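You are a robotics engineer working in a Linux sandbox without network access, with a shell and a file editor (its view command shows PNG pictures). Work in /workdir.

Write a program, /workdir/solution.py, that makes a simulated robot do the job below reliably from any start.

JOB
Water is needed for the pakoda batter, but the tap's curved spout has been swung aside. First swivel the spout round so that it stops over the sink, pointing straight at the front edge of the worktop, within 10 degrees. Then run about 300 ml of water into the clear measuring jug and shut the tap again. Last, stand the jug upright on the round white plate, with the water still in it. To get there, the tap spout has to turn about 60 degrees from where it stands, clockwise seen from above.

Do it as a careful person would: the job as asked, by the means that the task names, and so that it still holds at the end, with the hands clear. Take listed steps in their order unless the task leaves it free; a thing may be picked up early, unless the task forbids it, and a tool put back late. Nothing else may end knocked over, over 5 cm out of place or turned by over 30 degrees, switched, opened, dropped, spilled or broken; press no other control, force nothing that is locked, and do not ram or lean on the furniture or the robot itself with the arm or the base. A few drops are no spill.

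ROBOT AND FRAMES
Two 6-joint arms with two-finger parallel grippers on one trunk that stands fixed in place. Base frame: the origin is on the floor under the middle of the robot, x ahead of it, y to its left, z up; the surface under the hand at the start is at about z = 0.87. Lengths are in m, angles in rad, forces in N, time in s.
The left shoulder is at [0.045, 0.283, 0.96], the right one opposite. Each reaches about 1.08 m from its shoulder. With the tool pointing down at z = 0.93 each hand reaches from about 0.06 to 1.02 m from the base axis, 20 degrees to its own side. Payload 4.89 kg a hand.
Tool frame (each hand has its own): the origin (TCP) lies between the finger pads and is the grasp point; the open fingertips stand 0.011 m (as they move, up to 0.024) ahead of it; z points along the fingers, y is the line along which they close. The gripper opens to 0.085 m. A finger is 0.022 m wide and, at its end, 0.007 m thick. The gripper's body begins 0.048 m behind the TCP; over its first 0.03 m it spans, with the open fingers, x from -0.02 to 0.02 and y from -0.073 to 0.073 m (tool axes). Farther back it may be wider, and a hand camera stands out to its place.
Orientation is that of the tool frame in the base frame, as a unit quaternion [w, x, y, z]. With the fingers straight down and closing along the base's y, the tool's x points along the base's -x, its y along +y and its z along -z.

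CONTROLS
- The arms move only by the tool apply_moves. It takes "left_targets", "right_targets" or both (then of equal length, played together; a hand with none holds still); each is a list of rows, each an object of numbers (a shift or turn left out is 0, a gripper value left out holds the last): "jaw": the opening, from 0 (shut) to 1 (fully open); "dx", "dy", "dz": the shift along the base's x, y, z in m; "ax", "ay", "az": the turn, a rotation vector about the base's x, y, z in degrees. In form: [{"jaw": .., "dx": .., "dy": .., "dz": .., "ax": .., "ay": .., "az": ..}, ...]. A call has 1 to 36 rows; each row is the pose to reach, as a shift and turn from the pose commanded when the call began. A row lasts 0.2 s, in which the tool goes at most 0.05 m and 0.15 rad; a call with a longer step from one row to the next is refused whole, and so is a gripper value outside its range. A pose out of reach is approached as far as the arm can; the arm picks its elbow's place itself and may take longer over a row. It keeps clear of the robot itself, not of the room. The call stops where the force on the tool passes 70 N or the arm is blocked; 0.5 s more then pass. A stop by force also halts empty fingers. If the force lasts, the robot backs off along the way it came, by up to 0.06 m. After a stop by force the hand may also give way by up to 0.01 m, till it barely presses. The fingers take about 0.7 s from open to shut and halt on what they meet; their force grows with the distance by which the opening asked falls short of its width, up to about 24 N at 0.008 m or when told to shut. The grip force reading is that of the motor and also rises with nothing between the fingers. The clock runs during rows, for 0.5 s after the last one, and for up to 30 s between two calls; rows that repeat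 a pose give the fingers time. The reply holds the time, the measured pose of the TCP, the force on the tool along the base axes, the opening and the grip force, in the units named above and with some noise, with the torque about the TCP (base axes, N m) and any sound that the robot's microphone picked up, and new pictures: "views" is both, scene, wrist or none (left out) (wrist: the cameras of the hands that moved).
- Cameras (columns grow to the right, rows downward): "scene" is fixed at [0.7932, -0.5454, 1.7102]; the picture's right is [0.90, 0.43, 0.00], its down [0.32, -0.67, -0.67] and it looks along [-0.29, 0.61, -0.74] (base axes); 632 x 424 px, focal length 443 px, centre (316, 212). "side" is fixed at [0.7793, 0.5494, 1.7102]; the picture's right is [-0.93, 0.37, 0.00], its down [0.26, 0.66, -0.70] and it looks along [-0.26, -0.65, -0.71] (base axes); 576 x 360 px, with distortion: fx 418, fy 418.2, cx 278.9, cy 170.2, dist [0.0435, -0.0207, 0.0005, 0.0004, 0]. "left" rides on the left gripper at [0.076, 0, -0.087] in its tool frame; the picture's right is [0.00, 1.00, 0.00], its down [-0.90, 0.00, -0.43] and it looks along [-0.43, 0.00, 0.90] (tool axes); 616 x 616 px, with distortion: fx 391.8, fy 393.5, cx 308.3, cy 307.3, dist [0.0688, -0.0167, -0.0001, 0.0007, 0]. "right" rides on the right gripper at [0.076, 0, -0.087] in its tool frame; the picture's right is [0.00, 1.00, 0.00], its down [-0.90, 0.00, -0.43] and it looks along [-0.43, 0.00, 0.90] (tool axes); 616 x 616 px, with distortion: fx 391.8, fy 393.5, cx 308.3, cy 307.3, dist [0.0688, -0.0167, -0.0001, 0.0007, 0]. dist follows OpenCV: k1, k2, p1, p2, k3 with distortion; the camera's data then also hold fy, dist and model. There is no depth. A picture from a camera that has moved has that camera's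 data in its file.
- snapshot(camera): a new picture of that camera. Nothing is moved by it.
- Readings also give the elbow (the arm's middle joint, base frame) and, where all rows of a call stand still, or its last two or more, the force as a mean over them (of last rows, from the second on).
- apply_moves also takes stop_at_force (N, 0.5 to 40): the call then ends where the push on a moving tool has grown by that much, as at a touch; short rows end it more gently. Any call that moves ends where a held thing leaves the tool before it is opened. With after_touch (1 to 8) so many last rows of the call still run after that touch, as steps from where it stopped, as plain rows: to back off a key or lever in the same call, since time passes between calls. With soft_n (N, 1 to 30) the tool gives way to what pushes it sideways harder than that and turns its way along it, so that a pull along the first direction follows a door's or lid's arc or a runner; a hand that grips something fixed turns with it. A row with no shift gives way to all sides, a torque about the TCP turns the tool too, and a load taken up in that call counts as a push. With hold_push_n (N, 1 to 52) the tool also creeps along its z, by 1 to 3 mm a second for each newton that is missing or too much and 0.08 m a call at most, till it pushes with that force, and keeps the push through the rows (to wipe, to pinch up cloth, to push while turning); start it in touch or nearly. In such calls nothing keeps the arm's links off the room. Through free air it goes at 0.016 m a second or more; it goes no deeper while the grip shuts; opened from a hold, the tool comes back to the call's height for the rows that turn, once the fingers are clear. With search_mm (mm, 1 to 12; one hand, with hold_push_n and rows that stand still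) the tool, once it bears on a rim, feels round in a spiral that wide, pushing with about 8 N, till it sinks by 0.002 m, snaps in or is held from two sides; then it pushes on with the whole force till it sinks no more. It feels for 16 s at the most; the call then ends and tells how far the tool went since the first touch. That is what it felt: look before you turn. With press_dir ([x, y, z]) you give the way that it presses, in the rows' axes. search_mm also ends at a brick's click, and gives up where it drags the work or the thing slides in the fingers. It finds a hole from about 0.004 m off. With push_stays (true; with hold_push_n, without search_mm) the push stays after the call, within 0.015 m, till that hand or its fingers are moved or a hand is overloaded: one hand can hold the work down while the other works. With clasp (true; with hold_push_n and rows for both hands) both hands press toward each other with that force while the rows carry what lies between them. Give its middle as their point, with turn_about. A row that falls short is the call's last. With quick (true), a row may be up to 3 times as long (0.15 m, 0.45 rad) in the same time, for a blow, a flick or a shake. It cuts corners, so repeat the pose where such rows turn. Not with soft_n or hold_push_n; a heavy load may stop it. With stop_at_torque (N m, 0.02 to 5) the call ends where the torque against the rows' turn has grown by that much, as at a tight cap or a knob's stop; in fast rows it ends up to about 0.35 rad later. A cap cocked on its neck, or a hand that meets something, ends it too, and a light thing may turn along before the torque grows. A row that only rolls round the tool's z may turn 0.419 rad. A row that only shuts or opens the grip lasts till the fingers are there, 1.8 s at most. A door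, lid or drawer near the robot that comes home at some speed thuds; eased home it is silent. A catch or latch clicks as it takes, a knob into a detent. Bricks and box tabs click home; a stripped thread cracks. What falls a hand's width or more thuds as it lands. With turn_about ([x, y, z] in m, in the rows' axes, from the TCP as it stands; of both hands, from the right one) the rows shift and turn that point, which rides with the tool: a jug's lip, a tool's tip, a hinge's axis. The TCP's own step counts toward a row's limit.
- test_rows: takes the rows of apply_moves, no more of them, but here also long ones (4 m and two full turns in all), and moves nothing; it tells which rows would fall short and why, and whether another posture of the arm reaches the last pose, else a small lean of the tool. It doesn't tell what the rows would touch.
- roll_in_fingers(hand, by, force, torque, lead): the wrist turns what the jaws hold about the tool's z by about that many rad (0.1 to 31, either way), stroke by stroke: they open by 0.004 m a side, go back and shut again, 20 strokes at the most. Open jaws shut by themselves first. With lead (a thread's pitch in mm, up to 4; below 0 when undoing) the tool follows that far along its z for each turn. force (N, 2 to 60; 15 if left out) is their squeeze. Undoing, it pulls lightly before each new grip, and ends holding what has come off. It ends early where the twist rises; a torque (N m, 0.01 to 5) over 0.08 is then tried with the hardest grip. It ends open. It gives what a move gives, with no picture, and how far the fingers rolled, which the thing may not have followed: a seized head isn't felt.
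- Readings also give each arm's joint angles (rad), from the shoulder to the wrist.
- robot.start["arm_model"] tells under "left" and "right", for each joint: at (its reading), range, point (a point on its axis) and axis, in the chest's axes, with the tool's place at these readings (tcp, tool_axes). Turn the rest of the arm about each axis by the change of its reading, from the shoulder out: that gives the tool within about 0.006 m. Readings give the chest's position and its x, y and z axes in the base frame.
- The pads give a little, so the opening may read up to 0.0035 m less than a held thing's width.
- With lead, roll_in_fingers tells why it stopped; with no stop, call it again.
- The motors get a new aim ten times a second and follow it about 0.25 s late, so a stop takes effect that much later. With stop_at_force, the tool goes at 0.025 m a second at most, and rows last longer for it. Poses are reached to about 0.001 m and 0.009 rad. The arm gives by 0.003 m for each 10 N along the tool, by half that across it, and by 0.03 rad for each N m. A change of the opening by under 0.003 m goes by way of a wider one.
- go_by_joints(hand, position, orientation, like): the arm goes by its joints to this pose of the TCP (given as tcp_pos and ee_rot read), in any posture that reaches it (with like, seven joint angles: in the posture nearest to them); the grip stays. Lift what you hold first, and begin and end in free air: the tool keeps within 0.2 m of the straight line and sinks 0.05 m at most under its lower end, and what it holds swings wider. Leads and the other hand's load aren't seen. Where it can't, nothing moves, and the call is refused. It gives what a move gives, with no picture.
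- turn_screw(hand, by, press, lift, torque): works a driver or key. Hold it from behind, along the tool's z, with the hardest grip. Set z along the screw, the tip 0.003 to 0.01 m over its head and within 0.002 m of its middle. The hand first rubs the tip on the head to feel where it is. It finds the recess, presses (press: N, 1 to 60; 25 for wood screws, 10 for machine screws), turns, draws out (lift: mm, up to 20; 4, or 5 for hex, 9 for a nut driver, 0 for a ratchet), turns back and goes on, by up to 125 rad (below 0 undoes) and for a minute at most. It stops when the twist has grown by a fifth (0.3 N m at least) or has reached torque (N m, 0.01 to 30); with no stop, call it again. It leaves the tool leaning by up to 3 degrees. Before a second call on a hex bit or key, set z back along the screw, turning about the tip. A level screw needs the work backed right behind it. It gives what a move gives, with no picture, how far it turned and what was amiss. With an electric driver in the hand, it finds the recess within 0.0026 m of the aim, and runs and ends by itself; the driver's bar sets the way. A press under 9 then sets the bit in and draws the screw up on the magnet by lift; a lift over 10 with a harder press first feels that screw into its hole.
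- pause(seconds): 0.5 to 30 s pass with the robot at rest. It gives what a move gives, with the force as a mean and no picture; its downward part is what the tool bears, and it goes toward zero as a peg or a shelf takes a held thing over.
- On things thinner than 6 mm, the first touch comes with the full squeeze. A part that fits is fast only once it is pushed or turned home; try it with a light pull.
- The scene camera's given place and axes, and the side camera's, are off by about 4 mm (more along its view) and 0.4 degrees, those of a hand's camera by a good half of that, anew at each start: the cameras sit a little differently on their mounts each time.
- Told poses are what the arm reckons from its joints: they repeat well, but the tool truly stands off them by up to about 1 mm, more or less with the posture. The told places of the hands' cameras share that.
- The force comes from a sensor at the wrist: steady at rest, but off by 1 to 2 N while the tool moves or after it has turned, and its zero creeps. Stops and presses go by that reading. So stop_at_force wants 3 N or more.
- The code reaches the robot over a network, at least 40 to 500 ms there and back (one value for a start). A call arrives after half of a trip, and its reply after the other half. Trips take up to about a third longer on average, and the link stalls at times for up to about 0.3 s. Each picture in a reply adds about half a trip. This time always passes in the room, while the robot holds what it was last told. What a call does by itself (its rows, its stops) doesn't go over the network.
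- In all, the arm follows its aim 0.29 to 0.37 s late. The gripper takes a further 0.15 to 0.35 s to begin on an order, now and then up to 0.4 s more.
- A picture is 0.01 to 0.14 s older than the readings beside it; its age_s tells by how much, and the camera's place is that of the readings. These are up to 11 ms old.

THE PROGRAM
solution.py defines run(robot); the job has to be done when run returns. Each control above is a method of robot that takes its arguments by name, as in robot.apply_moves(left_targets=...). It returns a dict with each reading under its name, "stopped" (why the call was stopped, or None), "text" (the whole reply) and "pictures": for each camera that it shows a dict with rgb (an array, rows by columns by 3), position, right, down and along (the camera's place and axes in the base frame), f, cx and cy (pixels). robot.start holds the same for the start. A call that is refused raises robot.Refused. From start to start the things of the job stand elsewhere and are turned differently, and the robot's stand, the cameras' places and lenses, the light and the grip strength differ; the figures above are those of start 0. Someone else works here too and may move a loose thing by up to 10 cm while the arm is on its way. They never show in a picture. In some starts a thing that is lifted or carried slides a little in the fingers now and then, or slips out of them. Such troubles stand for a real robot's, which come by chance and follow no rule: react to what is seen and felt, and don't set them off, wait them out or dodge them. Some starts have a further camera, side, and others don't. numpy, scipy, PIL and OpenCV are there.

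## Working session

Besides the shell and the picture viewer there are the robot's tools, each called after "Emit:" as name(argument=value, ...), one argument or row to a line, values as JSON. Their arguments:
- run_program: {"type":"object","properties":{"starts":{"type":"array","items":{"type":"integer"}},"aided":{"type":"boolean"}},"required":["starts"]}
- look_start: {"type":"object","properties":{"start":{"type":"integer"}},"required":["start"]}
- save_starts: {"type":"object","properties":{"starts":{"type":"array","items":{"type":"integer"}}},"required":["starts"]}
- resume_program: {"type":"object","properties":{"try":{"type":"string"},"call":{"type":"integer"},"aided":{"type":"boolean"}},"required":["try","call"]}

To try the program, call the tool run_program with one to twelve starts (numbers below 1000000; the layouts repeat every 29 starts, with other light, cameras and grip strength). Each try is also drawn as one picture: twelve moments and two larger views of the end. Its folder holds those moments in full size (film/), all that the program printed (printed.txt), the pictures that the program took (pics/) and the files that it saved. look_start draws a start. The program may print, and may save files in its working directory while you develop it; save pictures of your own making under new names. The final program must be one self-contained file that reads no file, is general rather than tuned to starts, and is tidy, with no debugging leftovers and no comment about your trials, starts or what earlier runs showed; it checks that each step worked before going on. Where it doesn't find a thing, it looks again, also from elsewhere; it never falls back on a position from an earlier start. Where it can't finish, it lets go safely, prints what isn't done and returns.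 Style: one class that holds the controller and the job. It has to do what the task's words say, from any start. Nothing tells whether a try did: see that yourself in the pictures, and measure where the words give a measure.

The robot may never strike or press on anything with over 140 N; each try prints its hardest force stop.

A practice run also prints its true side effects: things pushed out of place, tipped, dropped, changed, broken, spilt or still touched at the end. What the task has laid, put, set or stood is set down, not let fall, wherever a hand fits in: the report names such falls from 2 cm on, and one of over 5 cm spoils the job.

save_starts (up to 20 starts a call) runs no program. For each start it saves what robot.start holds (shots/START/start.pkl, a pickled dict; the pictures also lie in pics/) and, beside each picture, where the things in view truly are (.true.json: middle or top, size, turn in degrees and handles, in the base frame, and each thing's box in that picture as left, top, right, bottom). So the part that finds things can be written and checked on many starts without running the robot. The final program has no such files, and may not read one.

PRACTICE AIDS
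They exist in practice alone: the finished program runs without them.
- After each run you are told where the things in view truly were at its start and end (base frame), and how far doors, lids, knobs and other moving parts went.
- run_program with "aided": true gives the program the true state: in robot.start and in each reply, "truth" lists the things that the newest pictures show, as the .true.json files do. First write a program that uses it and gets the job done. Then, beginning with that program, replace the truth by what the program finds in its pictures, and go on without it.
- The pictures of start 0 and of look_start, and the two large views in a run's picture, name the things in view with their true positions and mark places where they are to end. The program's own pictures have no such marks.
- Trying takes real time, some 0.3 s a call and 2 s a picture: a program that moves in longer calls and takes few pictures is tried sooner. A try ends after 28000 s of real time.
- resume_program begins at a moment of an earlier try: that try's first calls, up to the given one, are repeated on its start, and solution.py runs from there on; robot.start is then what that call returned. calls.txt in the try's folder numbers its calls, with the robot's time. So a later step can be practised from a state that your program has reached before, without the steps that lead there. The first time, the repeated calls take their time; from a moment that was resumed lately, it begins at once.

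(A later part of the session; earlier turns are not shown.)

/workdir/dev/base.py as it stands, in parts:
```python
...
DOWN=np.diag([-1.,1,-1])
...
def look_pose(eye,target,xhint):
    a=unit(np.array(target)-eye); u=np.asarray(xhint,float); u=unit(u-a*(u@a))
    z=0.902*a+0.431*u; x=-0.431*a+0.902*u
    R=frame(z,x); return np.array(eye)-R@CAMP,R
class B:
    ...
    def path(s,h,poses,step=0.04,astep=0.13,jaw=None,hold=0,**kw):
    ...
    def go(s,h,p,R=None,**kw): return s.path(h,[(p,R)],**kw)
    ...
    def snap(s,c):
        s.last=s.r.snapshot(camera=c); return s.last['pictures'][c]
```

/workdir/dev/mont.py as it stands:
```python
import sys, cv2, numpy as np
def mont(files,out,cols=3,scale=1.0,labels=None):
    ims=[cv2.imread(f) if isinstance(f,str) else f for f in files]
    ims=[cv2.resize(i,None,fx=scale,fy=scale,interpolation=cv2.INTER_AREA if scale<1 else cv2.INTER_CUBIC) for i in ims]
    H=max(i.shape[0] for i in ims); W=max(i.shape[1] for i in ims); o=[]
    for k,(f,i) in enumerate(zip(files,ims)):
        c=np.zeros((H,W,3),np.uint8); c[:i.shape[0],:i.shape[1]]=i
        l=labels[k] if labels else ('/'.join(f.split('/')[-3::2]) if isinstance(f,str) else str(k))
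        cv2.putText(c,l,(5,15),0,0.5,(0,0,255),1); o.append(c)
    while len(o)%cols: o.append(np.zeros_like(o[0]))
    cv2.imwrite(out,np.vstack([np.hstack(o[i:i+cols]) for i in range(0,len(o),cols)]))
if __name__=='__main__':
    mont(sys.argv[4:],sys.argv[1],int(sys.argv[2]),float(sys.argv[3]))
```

View /workdir/v.png

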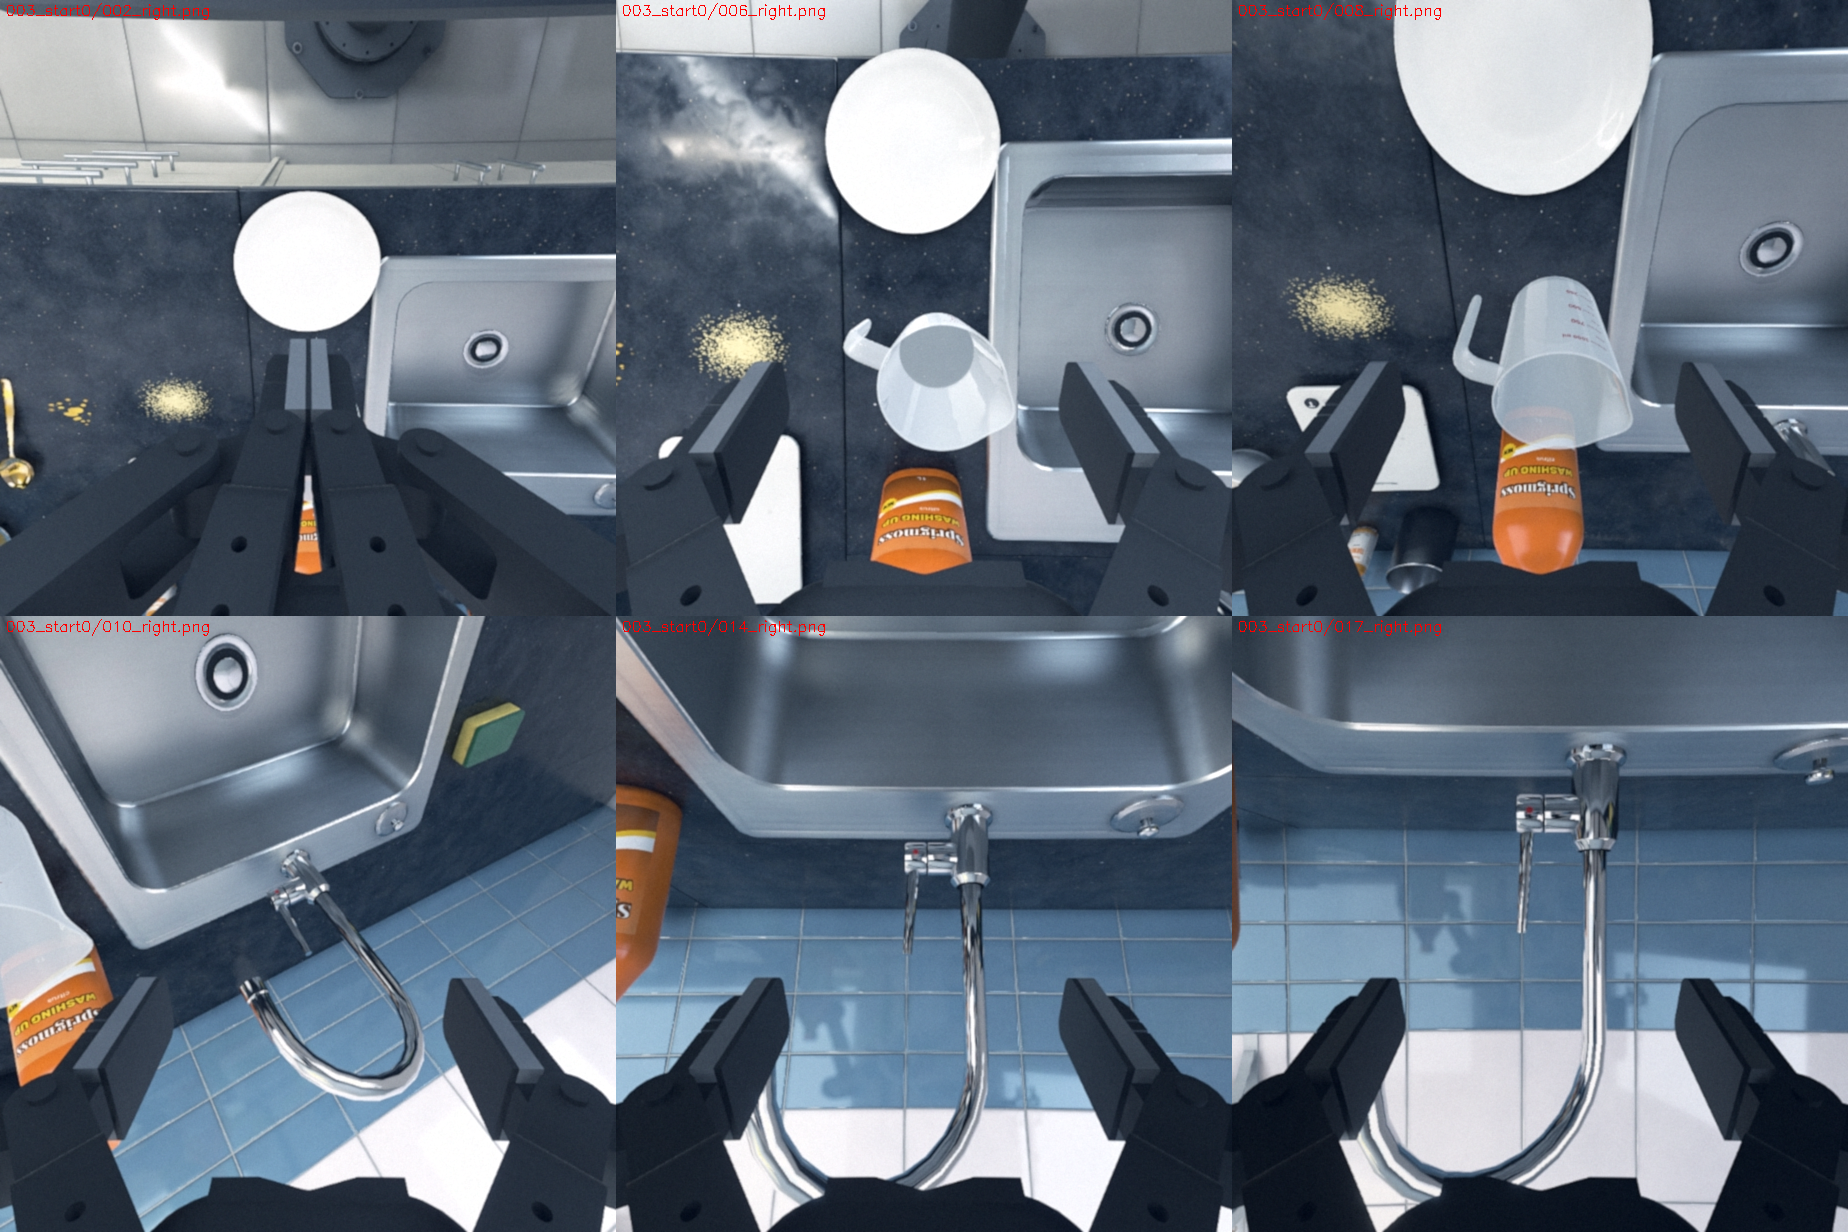

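```bash
cd /workdir; cat >> dev/base.py <<'E'

class Arm:
    IDX=[0,1,3,4,5,6]
    def __init__(s,model,chest):
        s.at=np.array(model['at'])[s.IDX]; s.rng=np.array(model['range'])[s.IDX]
        s.pt=np.array(model['point'])[s.IDX]+chest; s.ax=np.array(model['axis'])[s.IDX]
        s.ax/=np.linalg.norm(s.ax,axis=1)[:,None]
        s.tcp=np.array(model['tcp'])+chest; s.R0=Rot.from_matrix(np.array(model['tool_axes']).T).as_matrix()
    def fk(s,q):
        R=np.eye(3); t=np.zeros(3); P=[];A=[]
        for i in range(6):
            p=R@s.pt[i]+t; a=R@s.ax[i]; P.append(p); A.append(a)
            Ri=Rot.from_rotvec(a*(q[i]-s.at[i])).as_matrix()
            R=Ri@R; t=Ri@(t-p)+p
        return R@s.tcp+t,R@s.R0,np.array(P),np.array(A)
    def ik(s,p,R,q,it=30):
        q=np.array(q,float)
        for _ in range(it):
            pp,RR,P,A=s.fk(q)
            e=np.r_[p-pp,0.3*Rot.from_matrix(R@RR.T).as_rotvec()]
            if np.linalg.norm(e)<1e-4: break
            J=np.vstack([np.cross(A,pp-P).T,0.3*A.T])
            dq=np.linalg.solve(J.T@J+1e-4*np.eye(6),J.T@e)
            dq*=min(1,0.4/np.abs(dq).max())
            q=np.clip(q+dq,s.rng[:,0],s.rng[:,1])
        return q,np.linalg.norm(e)
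E
sed -i 's/if e>0.004: print(.short.,e,s.last\[.text.\])/if e>0.006 and "reach" in s.last["text"]: print("short",e,s.last["text"]); s.sync(h)/' dev/base.py
cat > dev/e2.py <<'E'
def run(robot):
    b=B(robot)
    b.go('left',[0.35,0.5,1.3])
    L=np.array([0.91,0.16,0.96])
    for eye,t,hint in [([0.55,0.0,1.25],L,[-1,0,0]),([0.62,0.16,1.1],L,[-1,0,-1]),([0.66,0.146,0.98],L,[-1,0,-1])]:
        p,R=look_pose(np.array(eye),t,hint); b.go('right',p,R); b.snap('right')
    print(json.dumps(b.last['truth']))
    for k in range(6):
        r=robot.pause(seconds=[0.5,0.5,1,2,5,10][k]); print(r['time_s'],r['right_ft_force'],r.get('right_mean force'),r['right_ft_torque'],r['left_ft_force'],r.get('left_mean force'))
    print(r['text'],r.keys())
    p,R=look_pose(np.array([0.55,0.0,1.25]),L,[-1,0,0]); b.go('right',p,R)
    b.go('right',[0.45,-0.2,1.25],DOWN)
    J=np.array([0.7,-0.144,0.95])
    for eye,t,hint in [([0.6,-0.144,1.28],J,[-1,0,0]),([0.58,-0.25,1.25],J,[-1,0,0]),([0.48,-0.1,1.06],J,[-1,0,-1]),([0.48,-0.05,1.02],J,[-1,0,-1])]:
        p,R=look_pose(np.array(eye),t,hint); b.go('right',p,R); b.snap('right')
    b.go('right',[0.45,-0.2,1.25],DOWN)
    b.go('right',[0.35,-0.4,1.25],DOWN)
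    for eye,t,hint in [([0.5,0.2,1.25],[0.7,0.2,0.8],[-1,0,0]),([0.5,0.2,1.15],[0.85,0.15,1.05],[-1,0,-1]),([0.68,0.36,1.12],[0.85,0.13,1.05],[0,0,-1]),([0.58,0.08,1.06],J,[0,0,-1])]:
        p,R=look_pose(np.array(eye),t,hint); b.go('left',p,R); b.snap('left')
E
cat dev/base.py dev/e2.py > solution.py
```

```text
(no output)
```

Emit:
run_program(
  starts=[0],
  aided=true,
)

```text
start 0: the program ran to its end; ended at 59 s after 33 calls; force stops 0; side effects: none; picture: runs/004_start0/film.png
truly, at the start (base frame, m): tap spout middle [0.871, 0.138, 1.142], turned to 60.0 degrees (shut 0.0, open 60.0); measuring jug middle [0.7, -0.144, 0.942], turned -113.0 degrees; side plate top [0.459, -0.161, 0.876], turned 0.0 degrees; side plate middle [0.459, -0.161, 0.88], turned 0.0 degrees
truly, at the end (base frame, m): tap spout middle [0.871, 0.138, 1.142], turned to 60.0 degrees (shut 0.0, open 60.0); measuring jug middle [0.7, -0.144, 0.942], turned -113.0 degrees; side plate top [0.459, -0.161, 0.876], turned 0.0 degrees; side plate middle [0.459, -0.161, 0.88], turned 0.0 degrees; bottle of washing-up liquid middle [0.89, -0.15, 0.994], turned -90.0 degrees; lid middle [0.89, -0.15, 1.109], turned -90.0 degrees; tap lever middle [0.91, 0.146, 0.942], turned to 0.0 degrees (shut 0.0, open 40.0)
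truly, parts that move: tap spout turns from 0 (shut) to 60 (open) degrees: 60 at the start, 60 to 60 on the way, 60 at the end; tap lever turns from 0 (shut) to 40 (open) degrees: 0 at the start, 0 to 0 on the way, 0 at the end; kitchen scale tare button slides from 0 (shut) to 2 (open) mm: -0 at the start, -0 to -0 on the way, -0 at the end
922], "now": 0.0, "shut_open": [0.0, 40.0]}, {"name": "plug", "centre": [0.904, 0.395, 0.886], "size": [0.068, 0.068, 0.027], "yaw": -90.0, "tilt": 0, "foot_top_z": [0.872, 0.899], "handles": [[0.904, 0.395, 0.895]]}, {"name": "bottle of washing-up liquid", "centre": [0.89, -0.15, 0.994], "size": [0.1, 0.062, 0.248], "yaw": -90.0, "tilt": 0, "foot_top_z": [0.87, 1.118]}, {"name": "lid", "centre": [0.89, -0.15, 1.109], "size": [0.04, 0.04, 0.024], "yaw": -90.0, "tilt": 0, "foot_top_z": [1.097, 1.121]}, {"name": "sponge", "centre": [0.8, 0.55, 0.886], "corners": [[0.83, 0.505, 0.873], [0.83, 0.595, 0.873], [0.77, 0.595, 0.873], [0.77, 0.505, 0.899]], "top_z": 0.902}]
9.5 [-0.5, -2.7, 1.0] [-0.07, -2.73, 1.09] [0.19, 0.13, 0.3] [-0.1, -0.2, 0.2] [0.09, -0.22, -0.22]
10.6 [0.1, -2.6, 1.3] [-0.11, -2.78, 1.12] [0.19, 0.21, 0.29] [0.0, 0.1, -0.5] [0.01, -0.22, -0.24]
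12.2 [0.1, -2.6, 1.0] [-0.05, -2.79, 1.05] [0.19, 0.18, 0.3] [-0.2, -0.2, -0.2] [0.03, -0.2, -0.24]
14.8 [0.2, -2.8, 1.0] [0.03, -2.9, 1.02] [0.21, 0.17, 0.32] [-0.1, 0.1, -0.3] [0.11, -0.17, -0.31]
20.3 [-0.4, -2.9, 0.9] [0.04, -2.87, 0.94] [0.22, 0.13, 0.32] [0.3, -0.2, -0.5] [0.2, -0.07, -0.27]
30.9 [-0.2, -3.0, 1.0] [-0.23, -2.82, 1.02] [0.23, 0.14, 0.34] [0.2, -0.1, -0.1] [0.32, 0.08, -0.15]
time_s: 30.9
left_tcp_pos: [0.3495, 0.5, 1.3002]
left_ee_rot: [0.0, 0.0, 1.0, 0.0]
left_ft_force: [0.2, -0.1, -0.1]
left_mean force: [0.32, 0.08, -0.15]
left_ft_torque: [0.01, 0.02, 0.0]
left_gripper_width: 0.0853
left_finger_force: 0.1
left_joint angles: [-0.733, -0.417, 0.0, 1.471, 1.054, 1.571, -0.733]
left_elbow: [-0.0628, 0.3001, 1.3489]
right_tcp_pos: [0.7732, 0.1504, 1.0025]
right_ee_rot: [0.498, -0.011, 0.866, 0.036]
right_ft_force: [-0.2, -3.0, 1.0]
right_mean force: [-0.23, -2.82, 1.02]
right_ft_torque: [0.23, 0.14, 0.34]
right_gripper_width: 0.0853
right_finger_force: 0.1
right_joint angles: [0.651, 0.901, 0.0, 1.155, 3.023, 2.053, 0.37]
right_elbow: [0.3211, -0.213, 1.2239]
chest position: [0.0001, 0.0, 0.9598]
chest axes: [[1.0, 0.0, 0.0], [0.0, 1.0, 0.0], [0.0, 0.0, 1.0]] dict_keys(['stopped', 'text', 'time_s', 'left_tcp_pos', 'left_ee_rot', 'left_ft_force', 'left_mean force', 'left_ft_torque', 'left_gripper_width', 'left_finger_force', 'left_joint angles', 'left_elbow', 'right_tcp_pos', 'right_ee_rot', 'right_ft_force', 'right_mean force', 'right_ft_torque', 'right_gripper_width', 'right_finger_force', 'right_joint angles', 'right_elbow', 'chest position', 'chest axes', 'truth', 'pictures'])
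```

```bash
cd /workdir; grep -o '{"name": "tap lever[^}]*}' runs/004_start0/printed.txt; grep -c short runs/004_start0/printed.txt; ls runs/004_start0/pics/*.png; python3 dev/mont.py v.png 3 1 $(ls runs/004_start0/pics/*.png | grep -v 000_ | tail -9)
```

```text
{"name": "tap lever", "centre": [0.91, 0.146, 0.942], "handles": [[0.91, 0.14, 1.008]], "moves": "turns", "axis": [0.0, -1.0, 0.0], "pivot": [0.91, 0.159, 0.922], "now": 0.0, "shut_open": [0.0, 40.0]}
0
runs/004_start0/pics/000_left.png
runs/004_start0/pics/000_right.png
runs/004_start0/pics/000_scene.png
runs/004_start0/pics/000_side.png
runs/004_start0/pics/003_right.png
runs/004_start0/pics/006_right.png
runs/004_start0/pics/008_right.png
runs/004_start0/pics/022_right.png
runs/004_start0/pics/024_right.png
runs/004_start0/pics/026_right.png
runs/004_start0/pics/029_right.png
runs/004_start0/pics/034_left.png
runs/004_start0/pics/036_left.png
runs/004_start0/pics/039_left.png
runs/004_start0/pics/041_left.png
```

View /workdir/v.png

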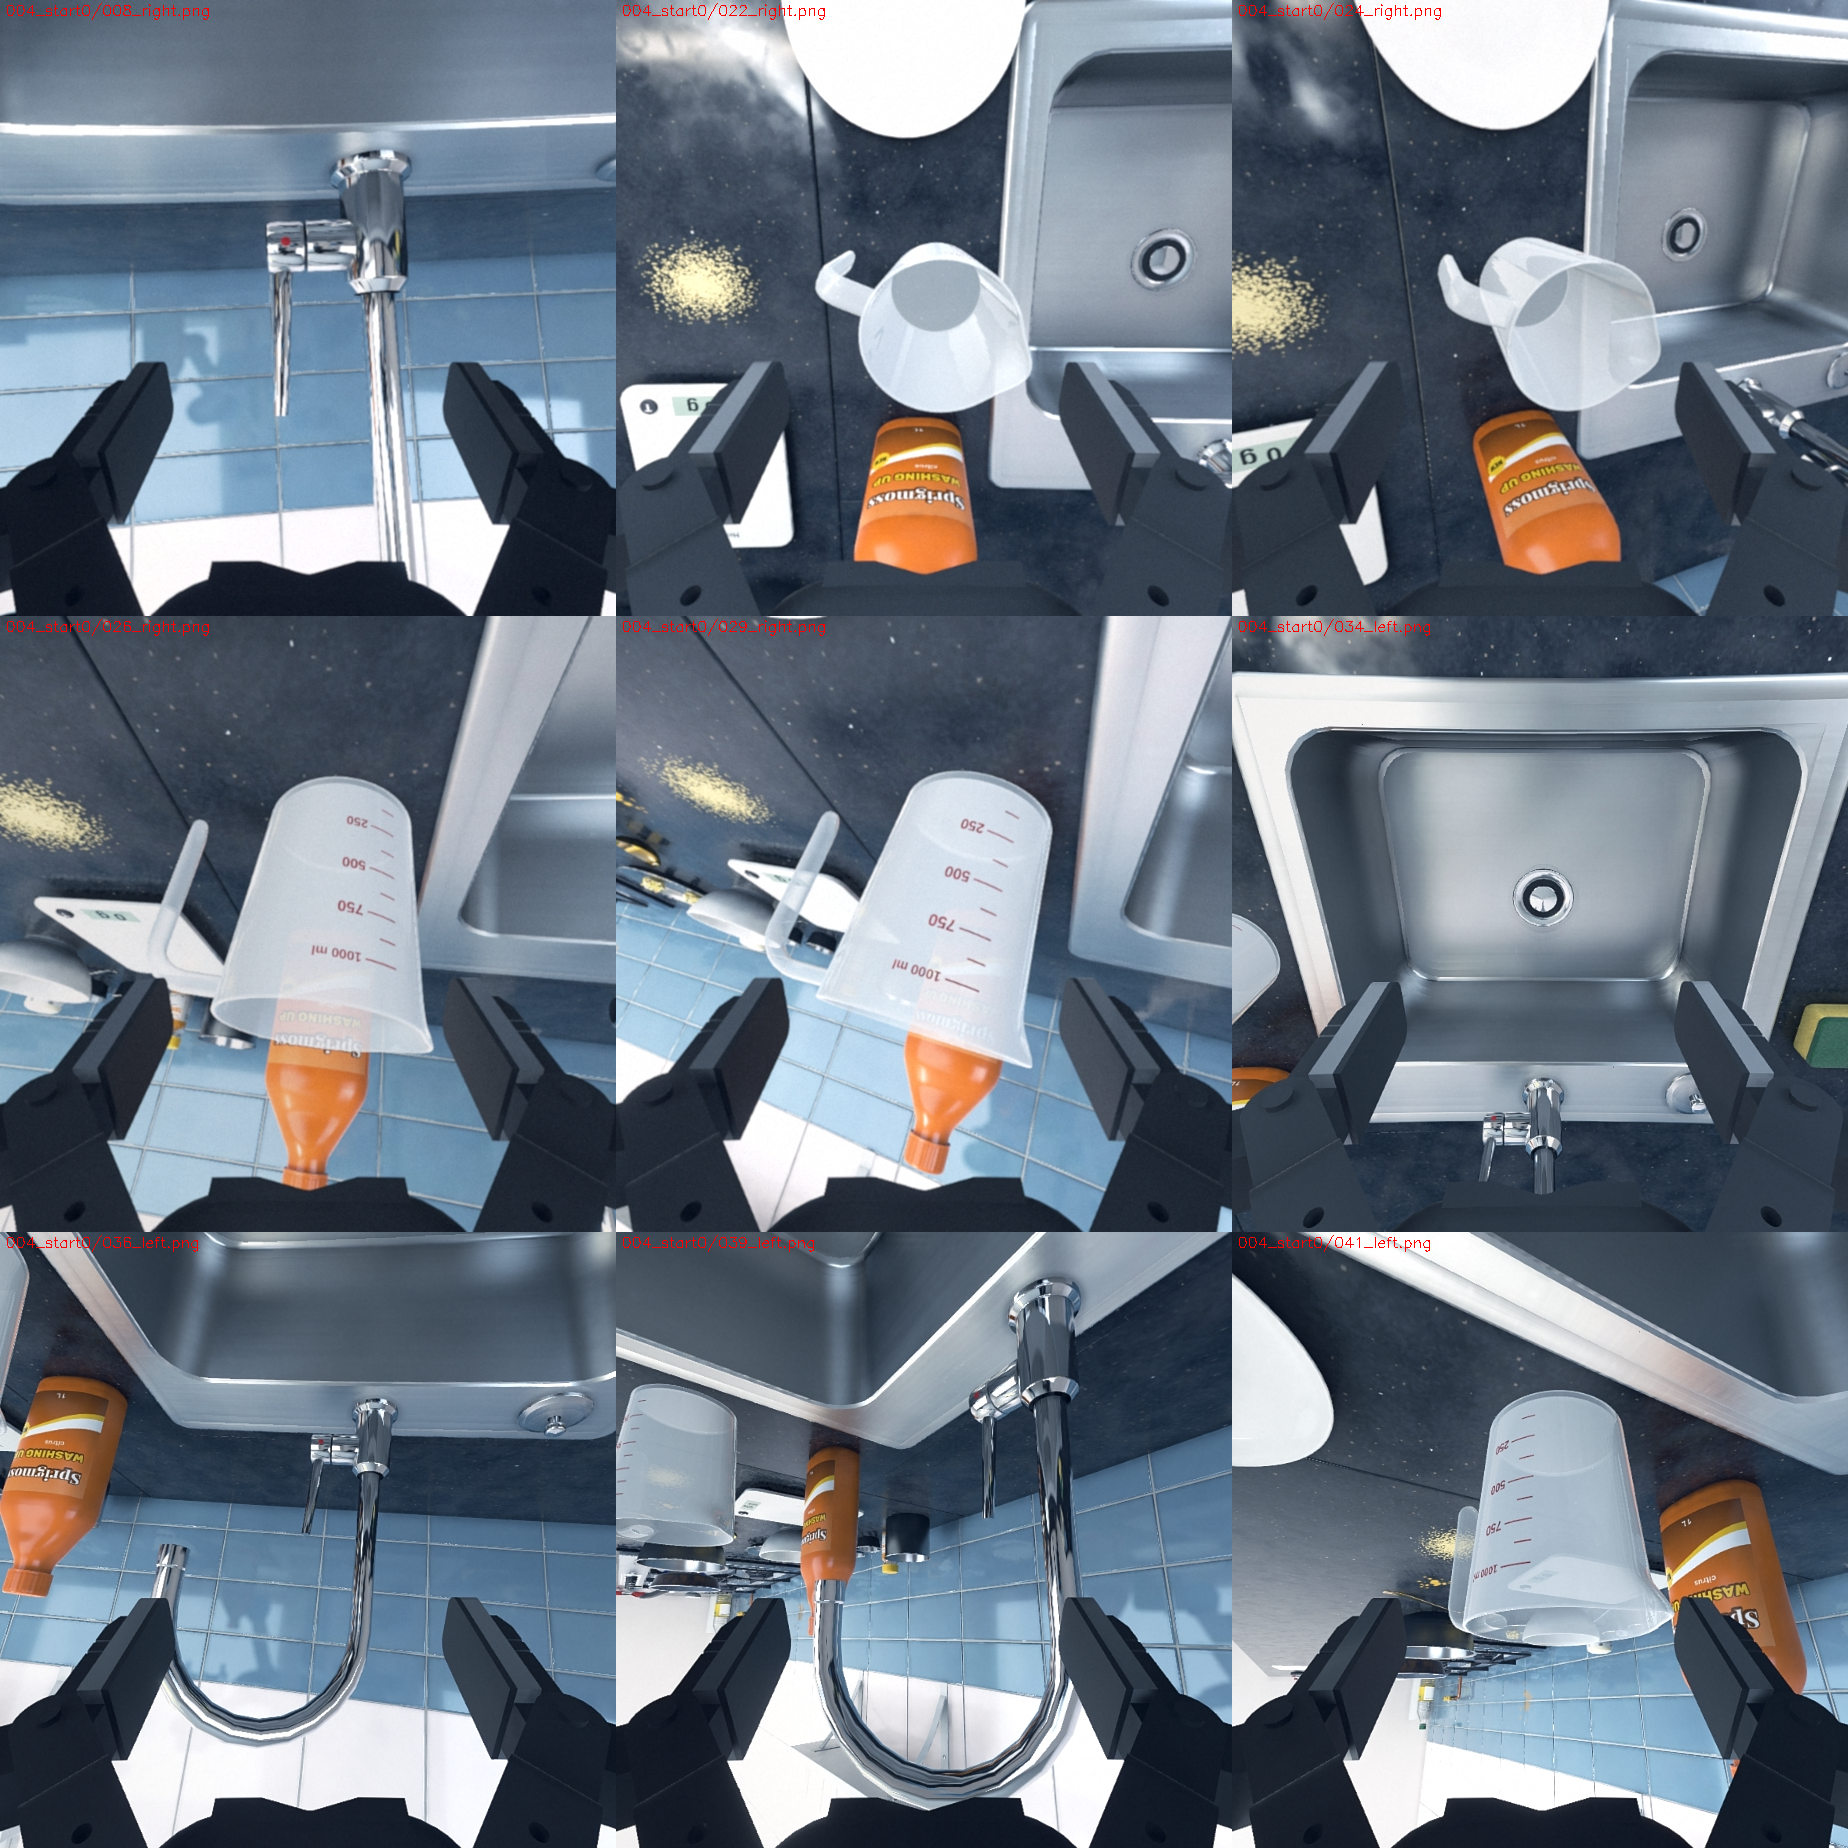

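```bash
cd /workdir; cat > dev/cam.py <<'E'
import numpy as np, cv2, json
def load(f):
    d=json.load(open(f.replace('.png','.json'))); d['rgb']=cv2.imread(f)[...,::-1].copy(); return d
class Cam:
    def __init__(s,p):
        if isinstance(p,str): p=load(p)
        s.rgb=p['rgb']; s.o=np.array(p['position'],float); s.R=np.array([p['right'],p['down'],p['along']],float)
        s.f=np.array([p['f'],p.get('fy',p['f'])]); s.c=np.array([p['cx'],p['cy']]); s.k=np.array(p.get('dist',np.zeros(5)),float)
    def proj(s,P):
        q=(np.asarray(P,float)-s.o)@s.R.T; x=q[...,0]/q[...,2]; y=q[...,1]/q[...,2]; r=x*x+y*y; k=s.k
        g=1+k[0]*r+k[1]*r*r+k[4]*r**3
        return np.stack([x*g+2*k[2]*x*y+k[3]*(r+2*x*x), y*g+k[2]*(r+2*y*y)+2*k[3]*x*y],-1)*s.f+s.c
    def ray(s,uv):
        K=np.array([[s.f[0],0,s.c[0]],[0,s.f[1],s.c[1]],[0,0,1]])
        n=cv2.undistortPoints(np.array(uv,float).reshape(-1,1,2),K,s.k).reshape(-1,2)
        d=np.c_[n,np.ones(len(n))]@s.R; return d/np.linalg.norm(d,axis=1)[:,None]
    def onz(s,uv,z):
        d=s.ray(uv); return s.o+d*((z-s.o[2])/d[:,2])[:,None]
    def onplane(s,uv,p,n):
        d=s.ray(uv); return s.o+d*(((np.array(p)-s.o)@n)/(d@n))[:,None]
    def ortho(s,o,ex,ey,w,h,res):
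        u,v=np.meshgrid(np.arange(w),np.arange(h)); P=np.array(o)+res*(u[...,None]*np.array(ex)+v[...,None]*np.array(ey))
        m=s.proj(P).astype(np.float32); return cv2.remap(s.rgb,m[...,0],m[...,1],cv2.INTER_CUBIC)[...,::-1].copy()
def grid(im,x0,y0,res,sx,sy,step=0.02):
    h,w=im.shape[:2]
    for u in range(w):
        x=x0+sx*u*res
        if abs(x/step-round(x/step))<0.5*res/step-1e-9 or abs(x/step-round(x/step))<1e-6:
            im[::4,u]=(0,255,0); cv2.putText(im,f'{x:.2f}',(u+2,h-5),0,0.35,(0,255,255),1)
    for v in range(h):
        y=y0+sy*v*res
        if abs(y/step-round(y/step))<0.5*res/step-1e-9 or abs(y/step-round(y/step))<1e-6:
            im[v,::4]=(0,255,0); cv2.putText(im,f'{y:.2f}',(2,v-2),0,0.35,(0,255,255),1)
    return im
E
cat > /tmp/a.py <<'E'
import sys; sys.path.insert(0,'dev')
from cam import *; from mont import mont
D='runs/004_start0/pics/'
h=np.array([np.cos(np.radians(-113)),np.sin(np.radians(-113)),0]); c=np.array([0.7,-0.144,0])
res=0.0004; ims=[]
for f in ['029_right','026_right']:
    C=Cam(D+f+'.png'); ims.append(grid(C.ortho(c-0.12*h+[0,0,1.04],h,[0,0,-1],600,500,res),-0.12,1.04,res,1,-1))
C=Cam(D+'022_right.png'); t=np.array([-h[1],h[0],0])
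for z in (1.015,1.0,0.872):
    ims.append(grid(C.ortho(c-0.12*h+0.1*t+[0,0,z],h,-t,600,500,res),-0.12,0.1,res,1,-1))
C=Cam(D+'024_right.png')
ims.append(grid(C.ortho(c-0.12*h+0.1*t+[0,0,1.015],h,-t,600,500,res),-0.12,0.1,res,1,-1))
mont(ims,'v.png',3)
E
python3 /tmp/a.py
```

```text
(no output)
```

View /workdir/v.png

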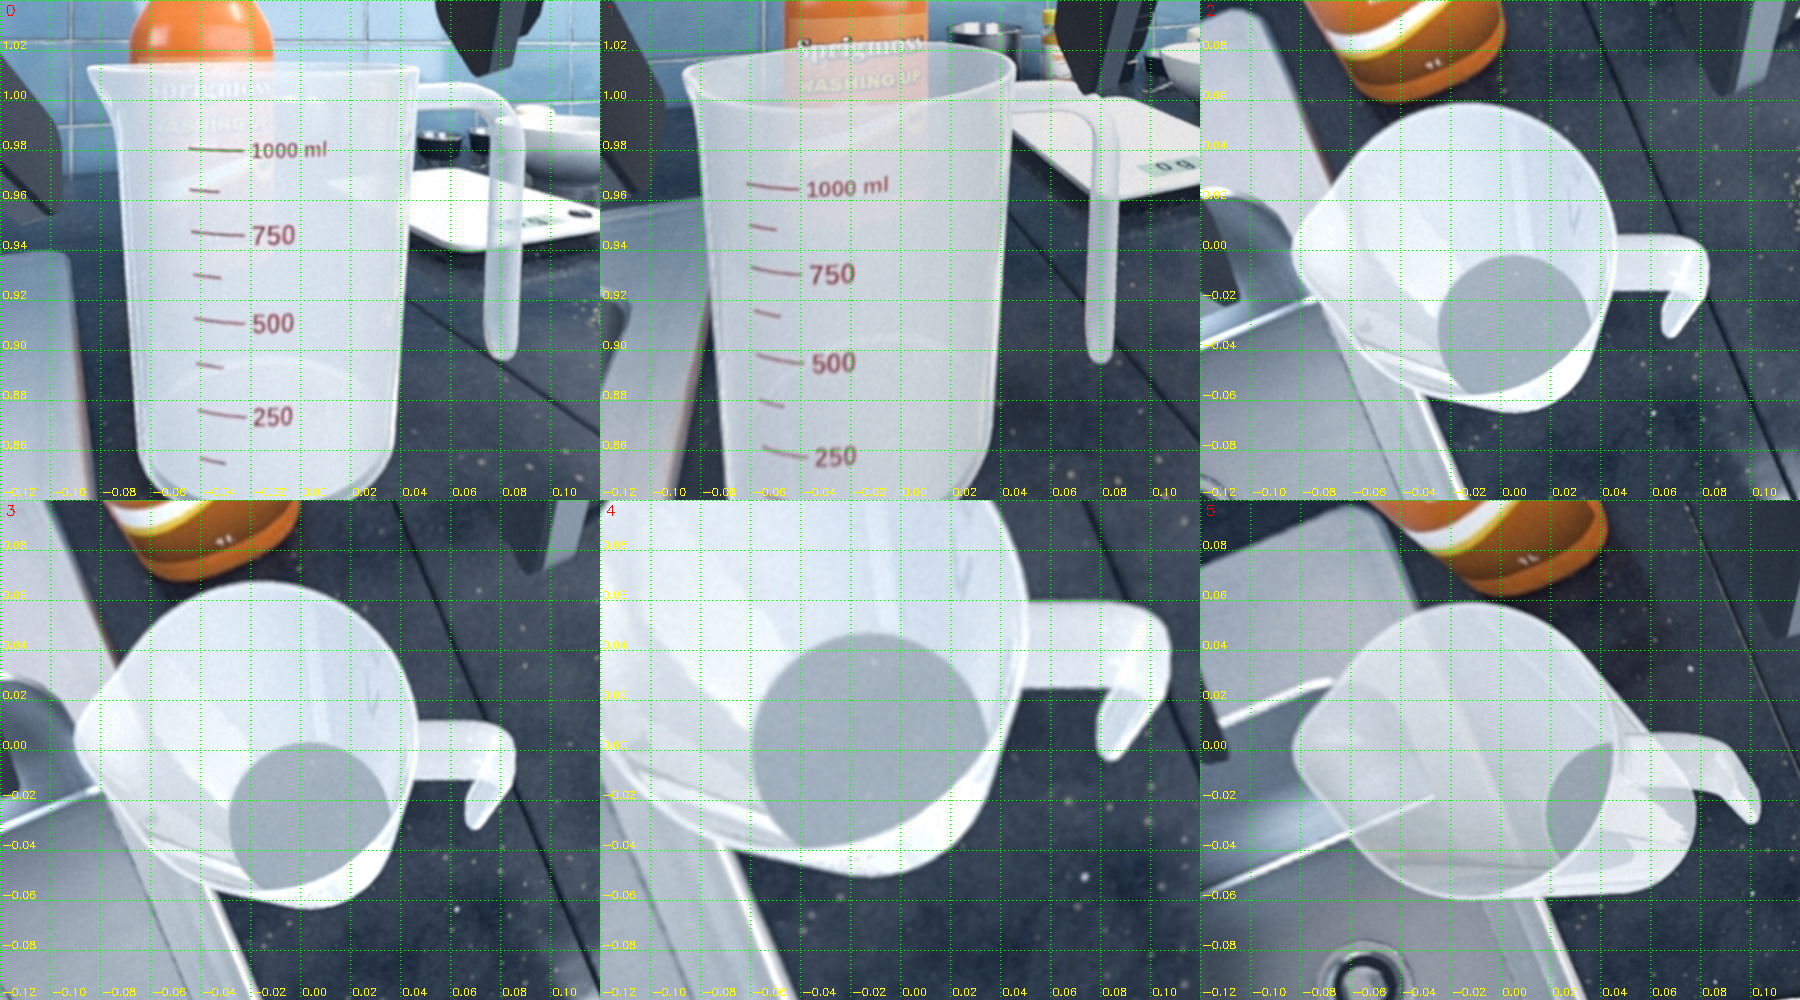

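```bash
cd /workdir; cat > /tmp/a.py <<'E'
import sys; sys.path.insert(0,'dev')
from cam import *; from mont import mont
D='runs/004_start0/pics/'
P=np.array([0.91,0.205,0]); ims=[]
res=0.0007
for f in [D+'034_left.png','shots/0/pics/000_left.png']:
    C=Cam(f); ims.append(grid(C.ortho(P+[0.1,0.32,0.873],[0,-1,0],[-1,0,0],900,950,res),0.32,0.1,res,-1,-1,0.05))
mont(ims,'v.png',2)
ims=[];res=0.0005
d=np.array([-0.5,-0.866,0])
for f in ['039_left','036_left']:
    C=Cam(D+f+'.png'); ims.append(grid(C.ortho(P-0.05*d+[0,0,1.29],d,[0,0,-1],600,880,res),-0.05,1.29,res,1,-1))
res=0.00025
C=Cam(D+'008_right.png'); ims.append(grid(C.ortho(P+[0,0.04,1.07],[0,-1,0],[0,0,-1],600,880,res),0.04,1.07,res,-1,-1,0.01))
mont(ims,'v2.png',3)
E
python3 /tmp/a.py
```

```text
(no output)
```

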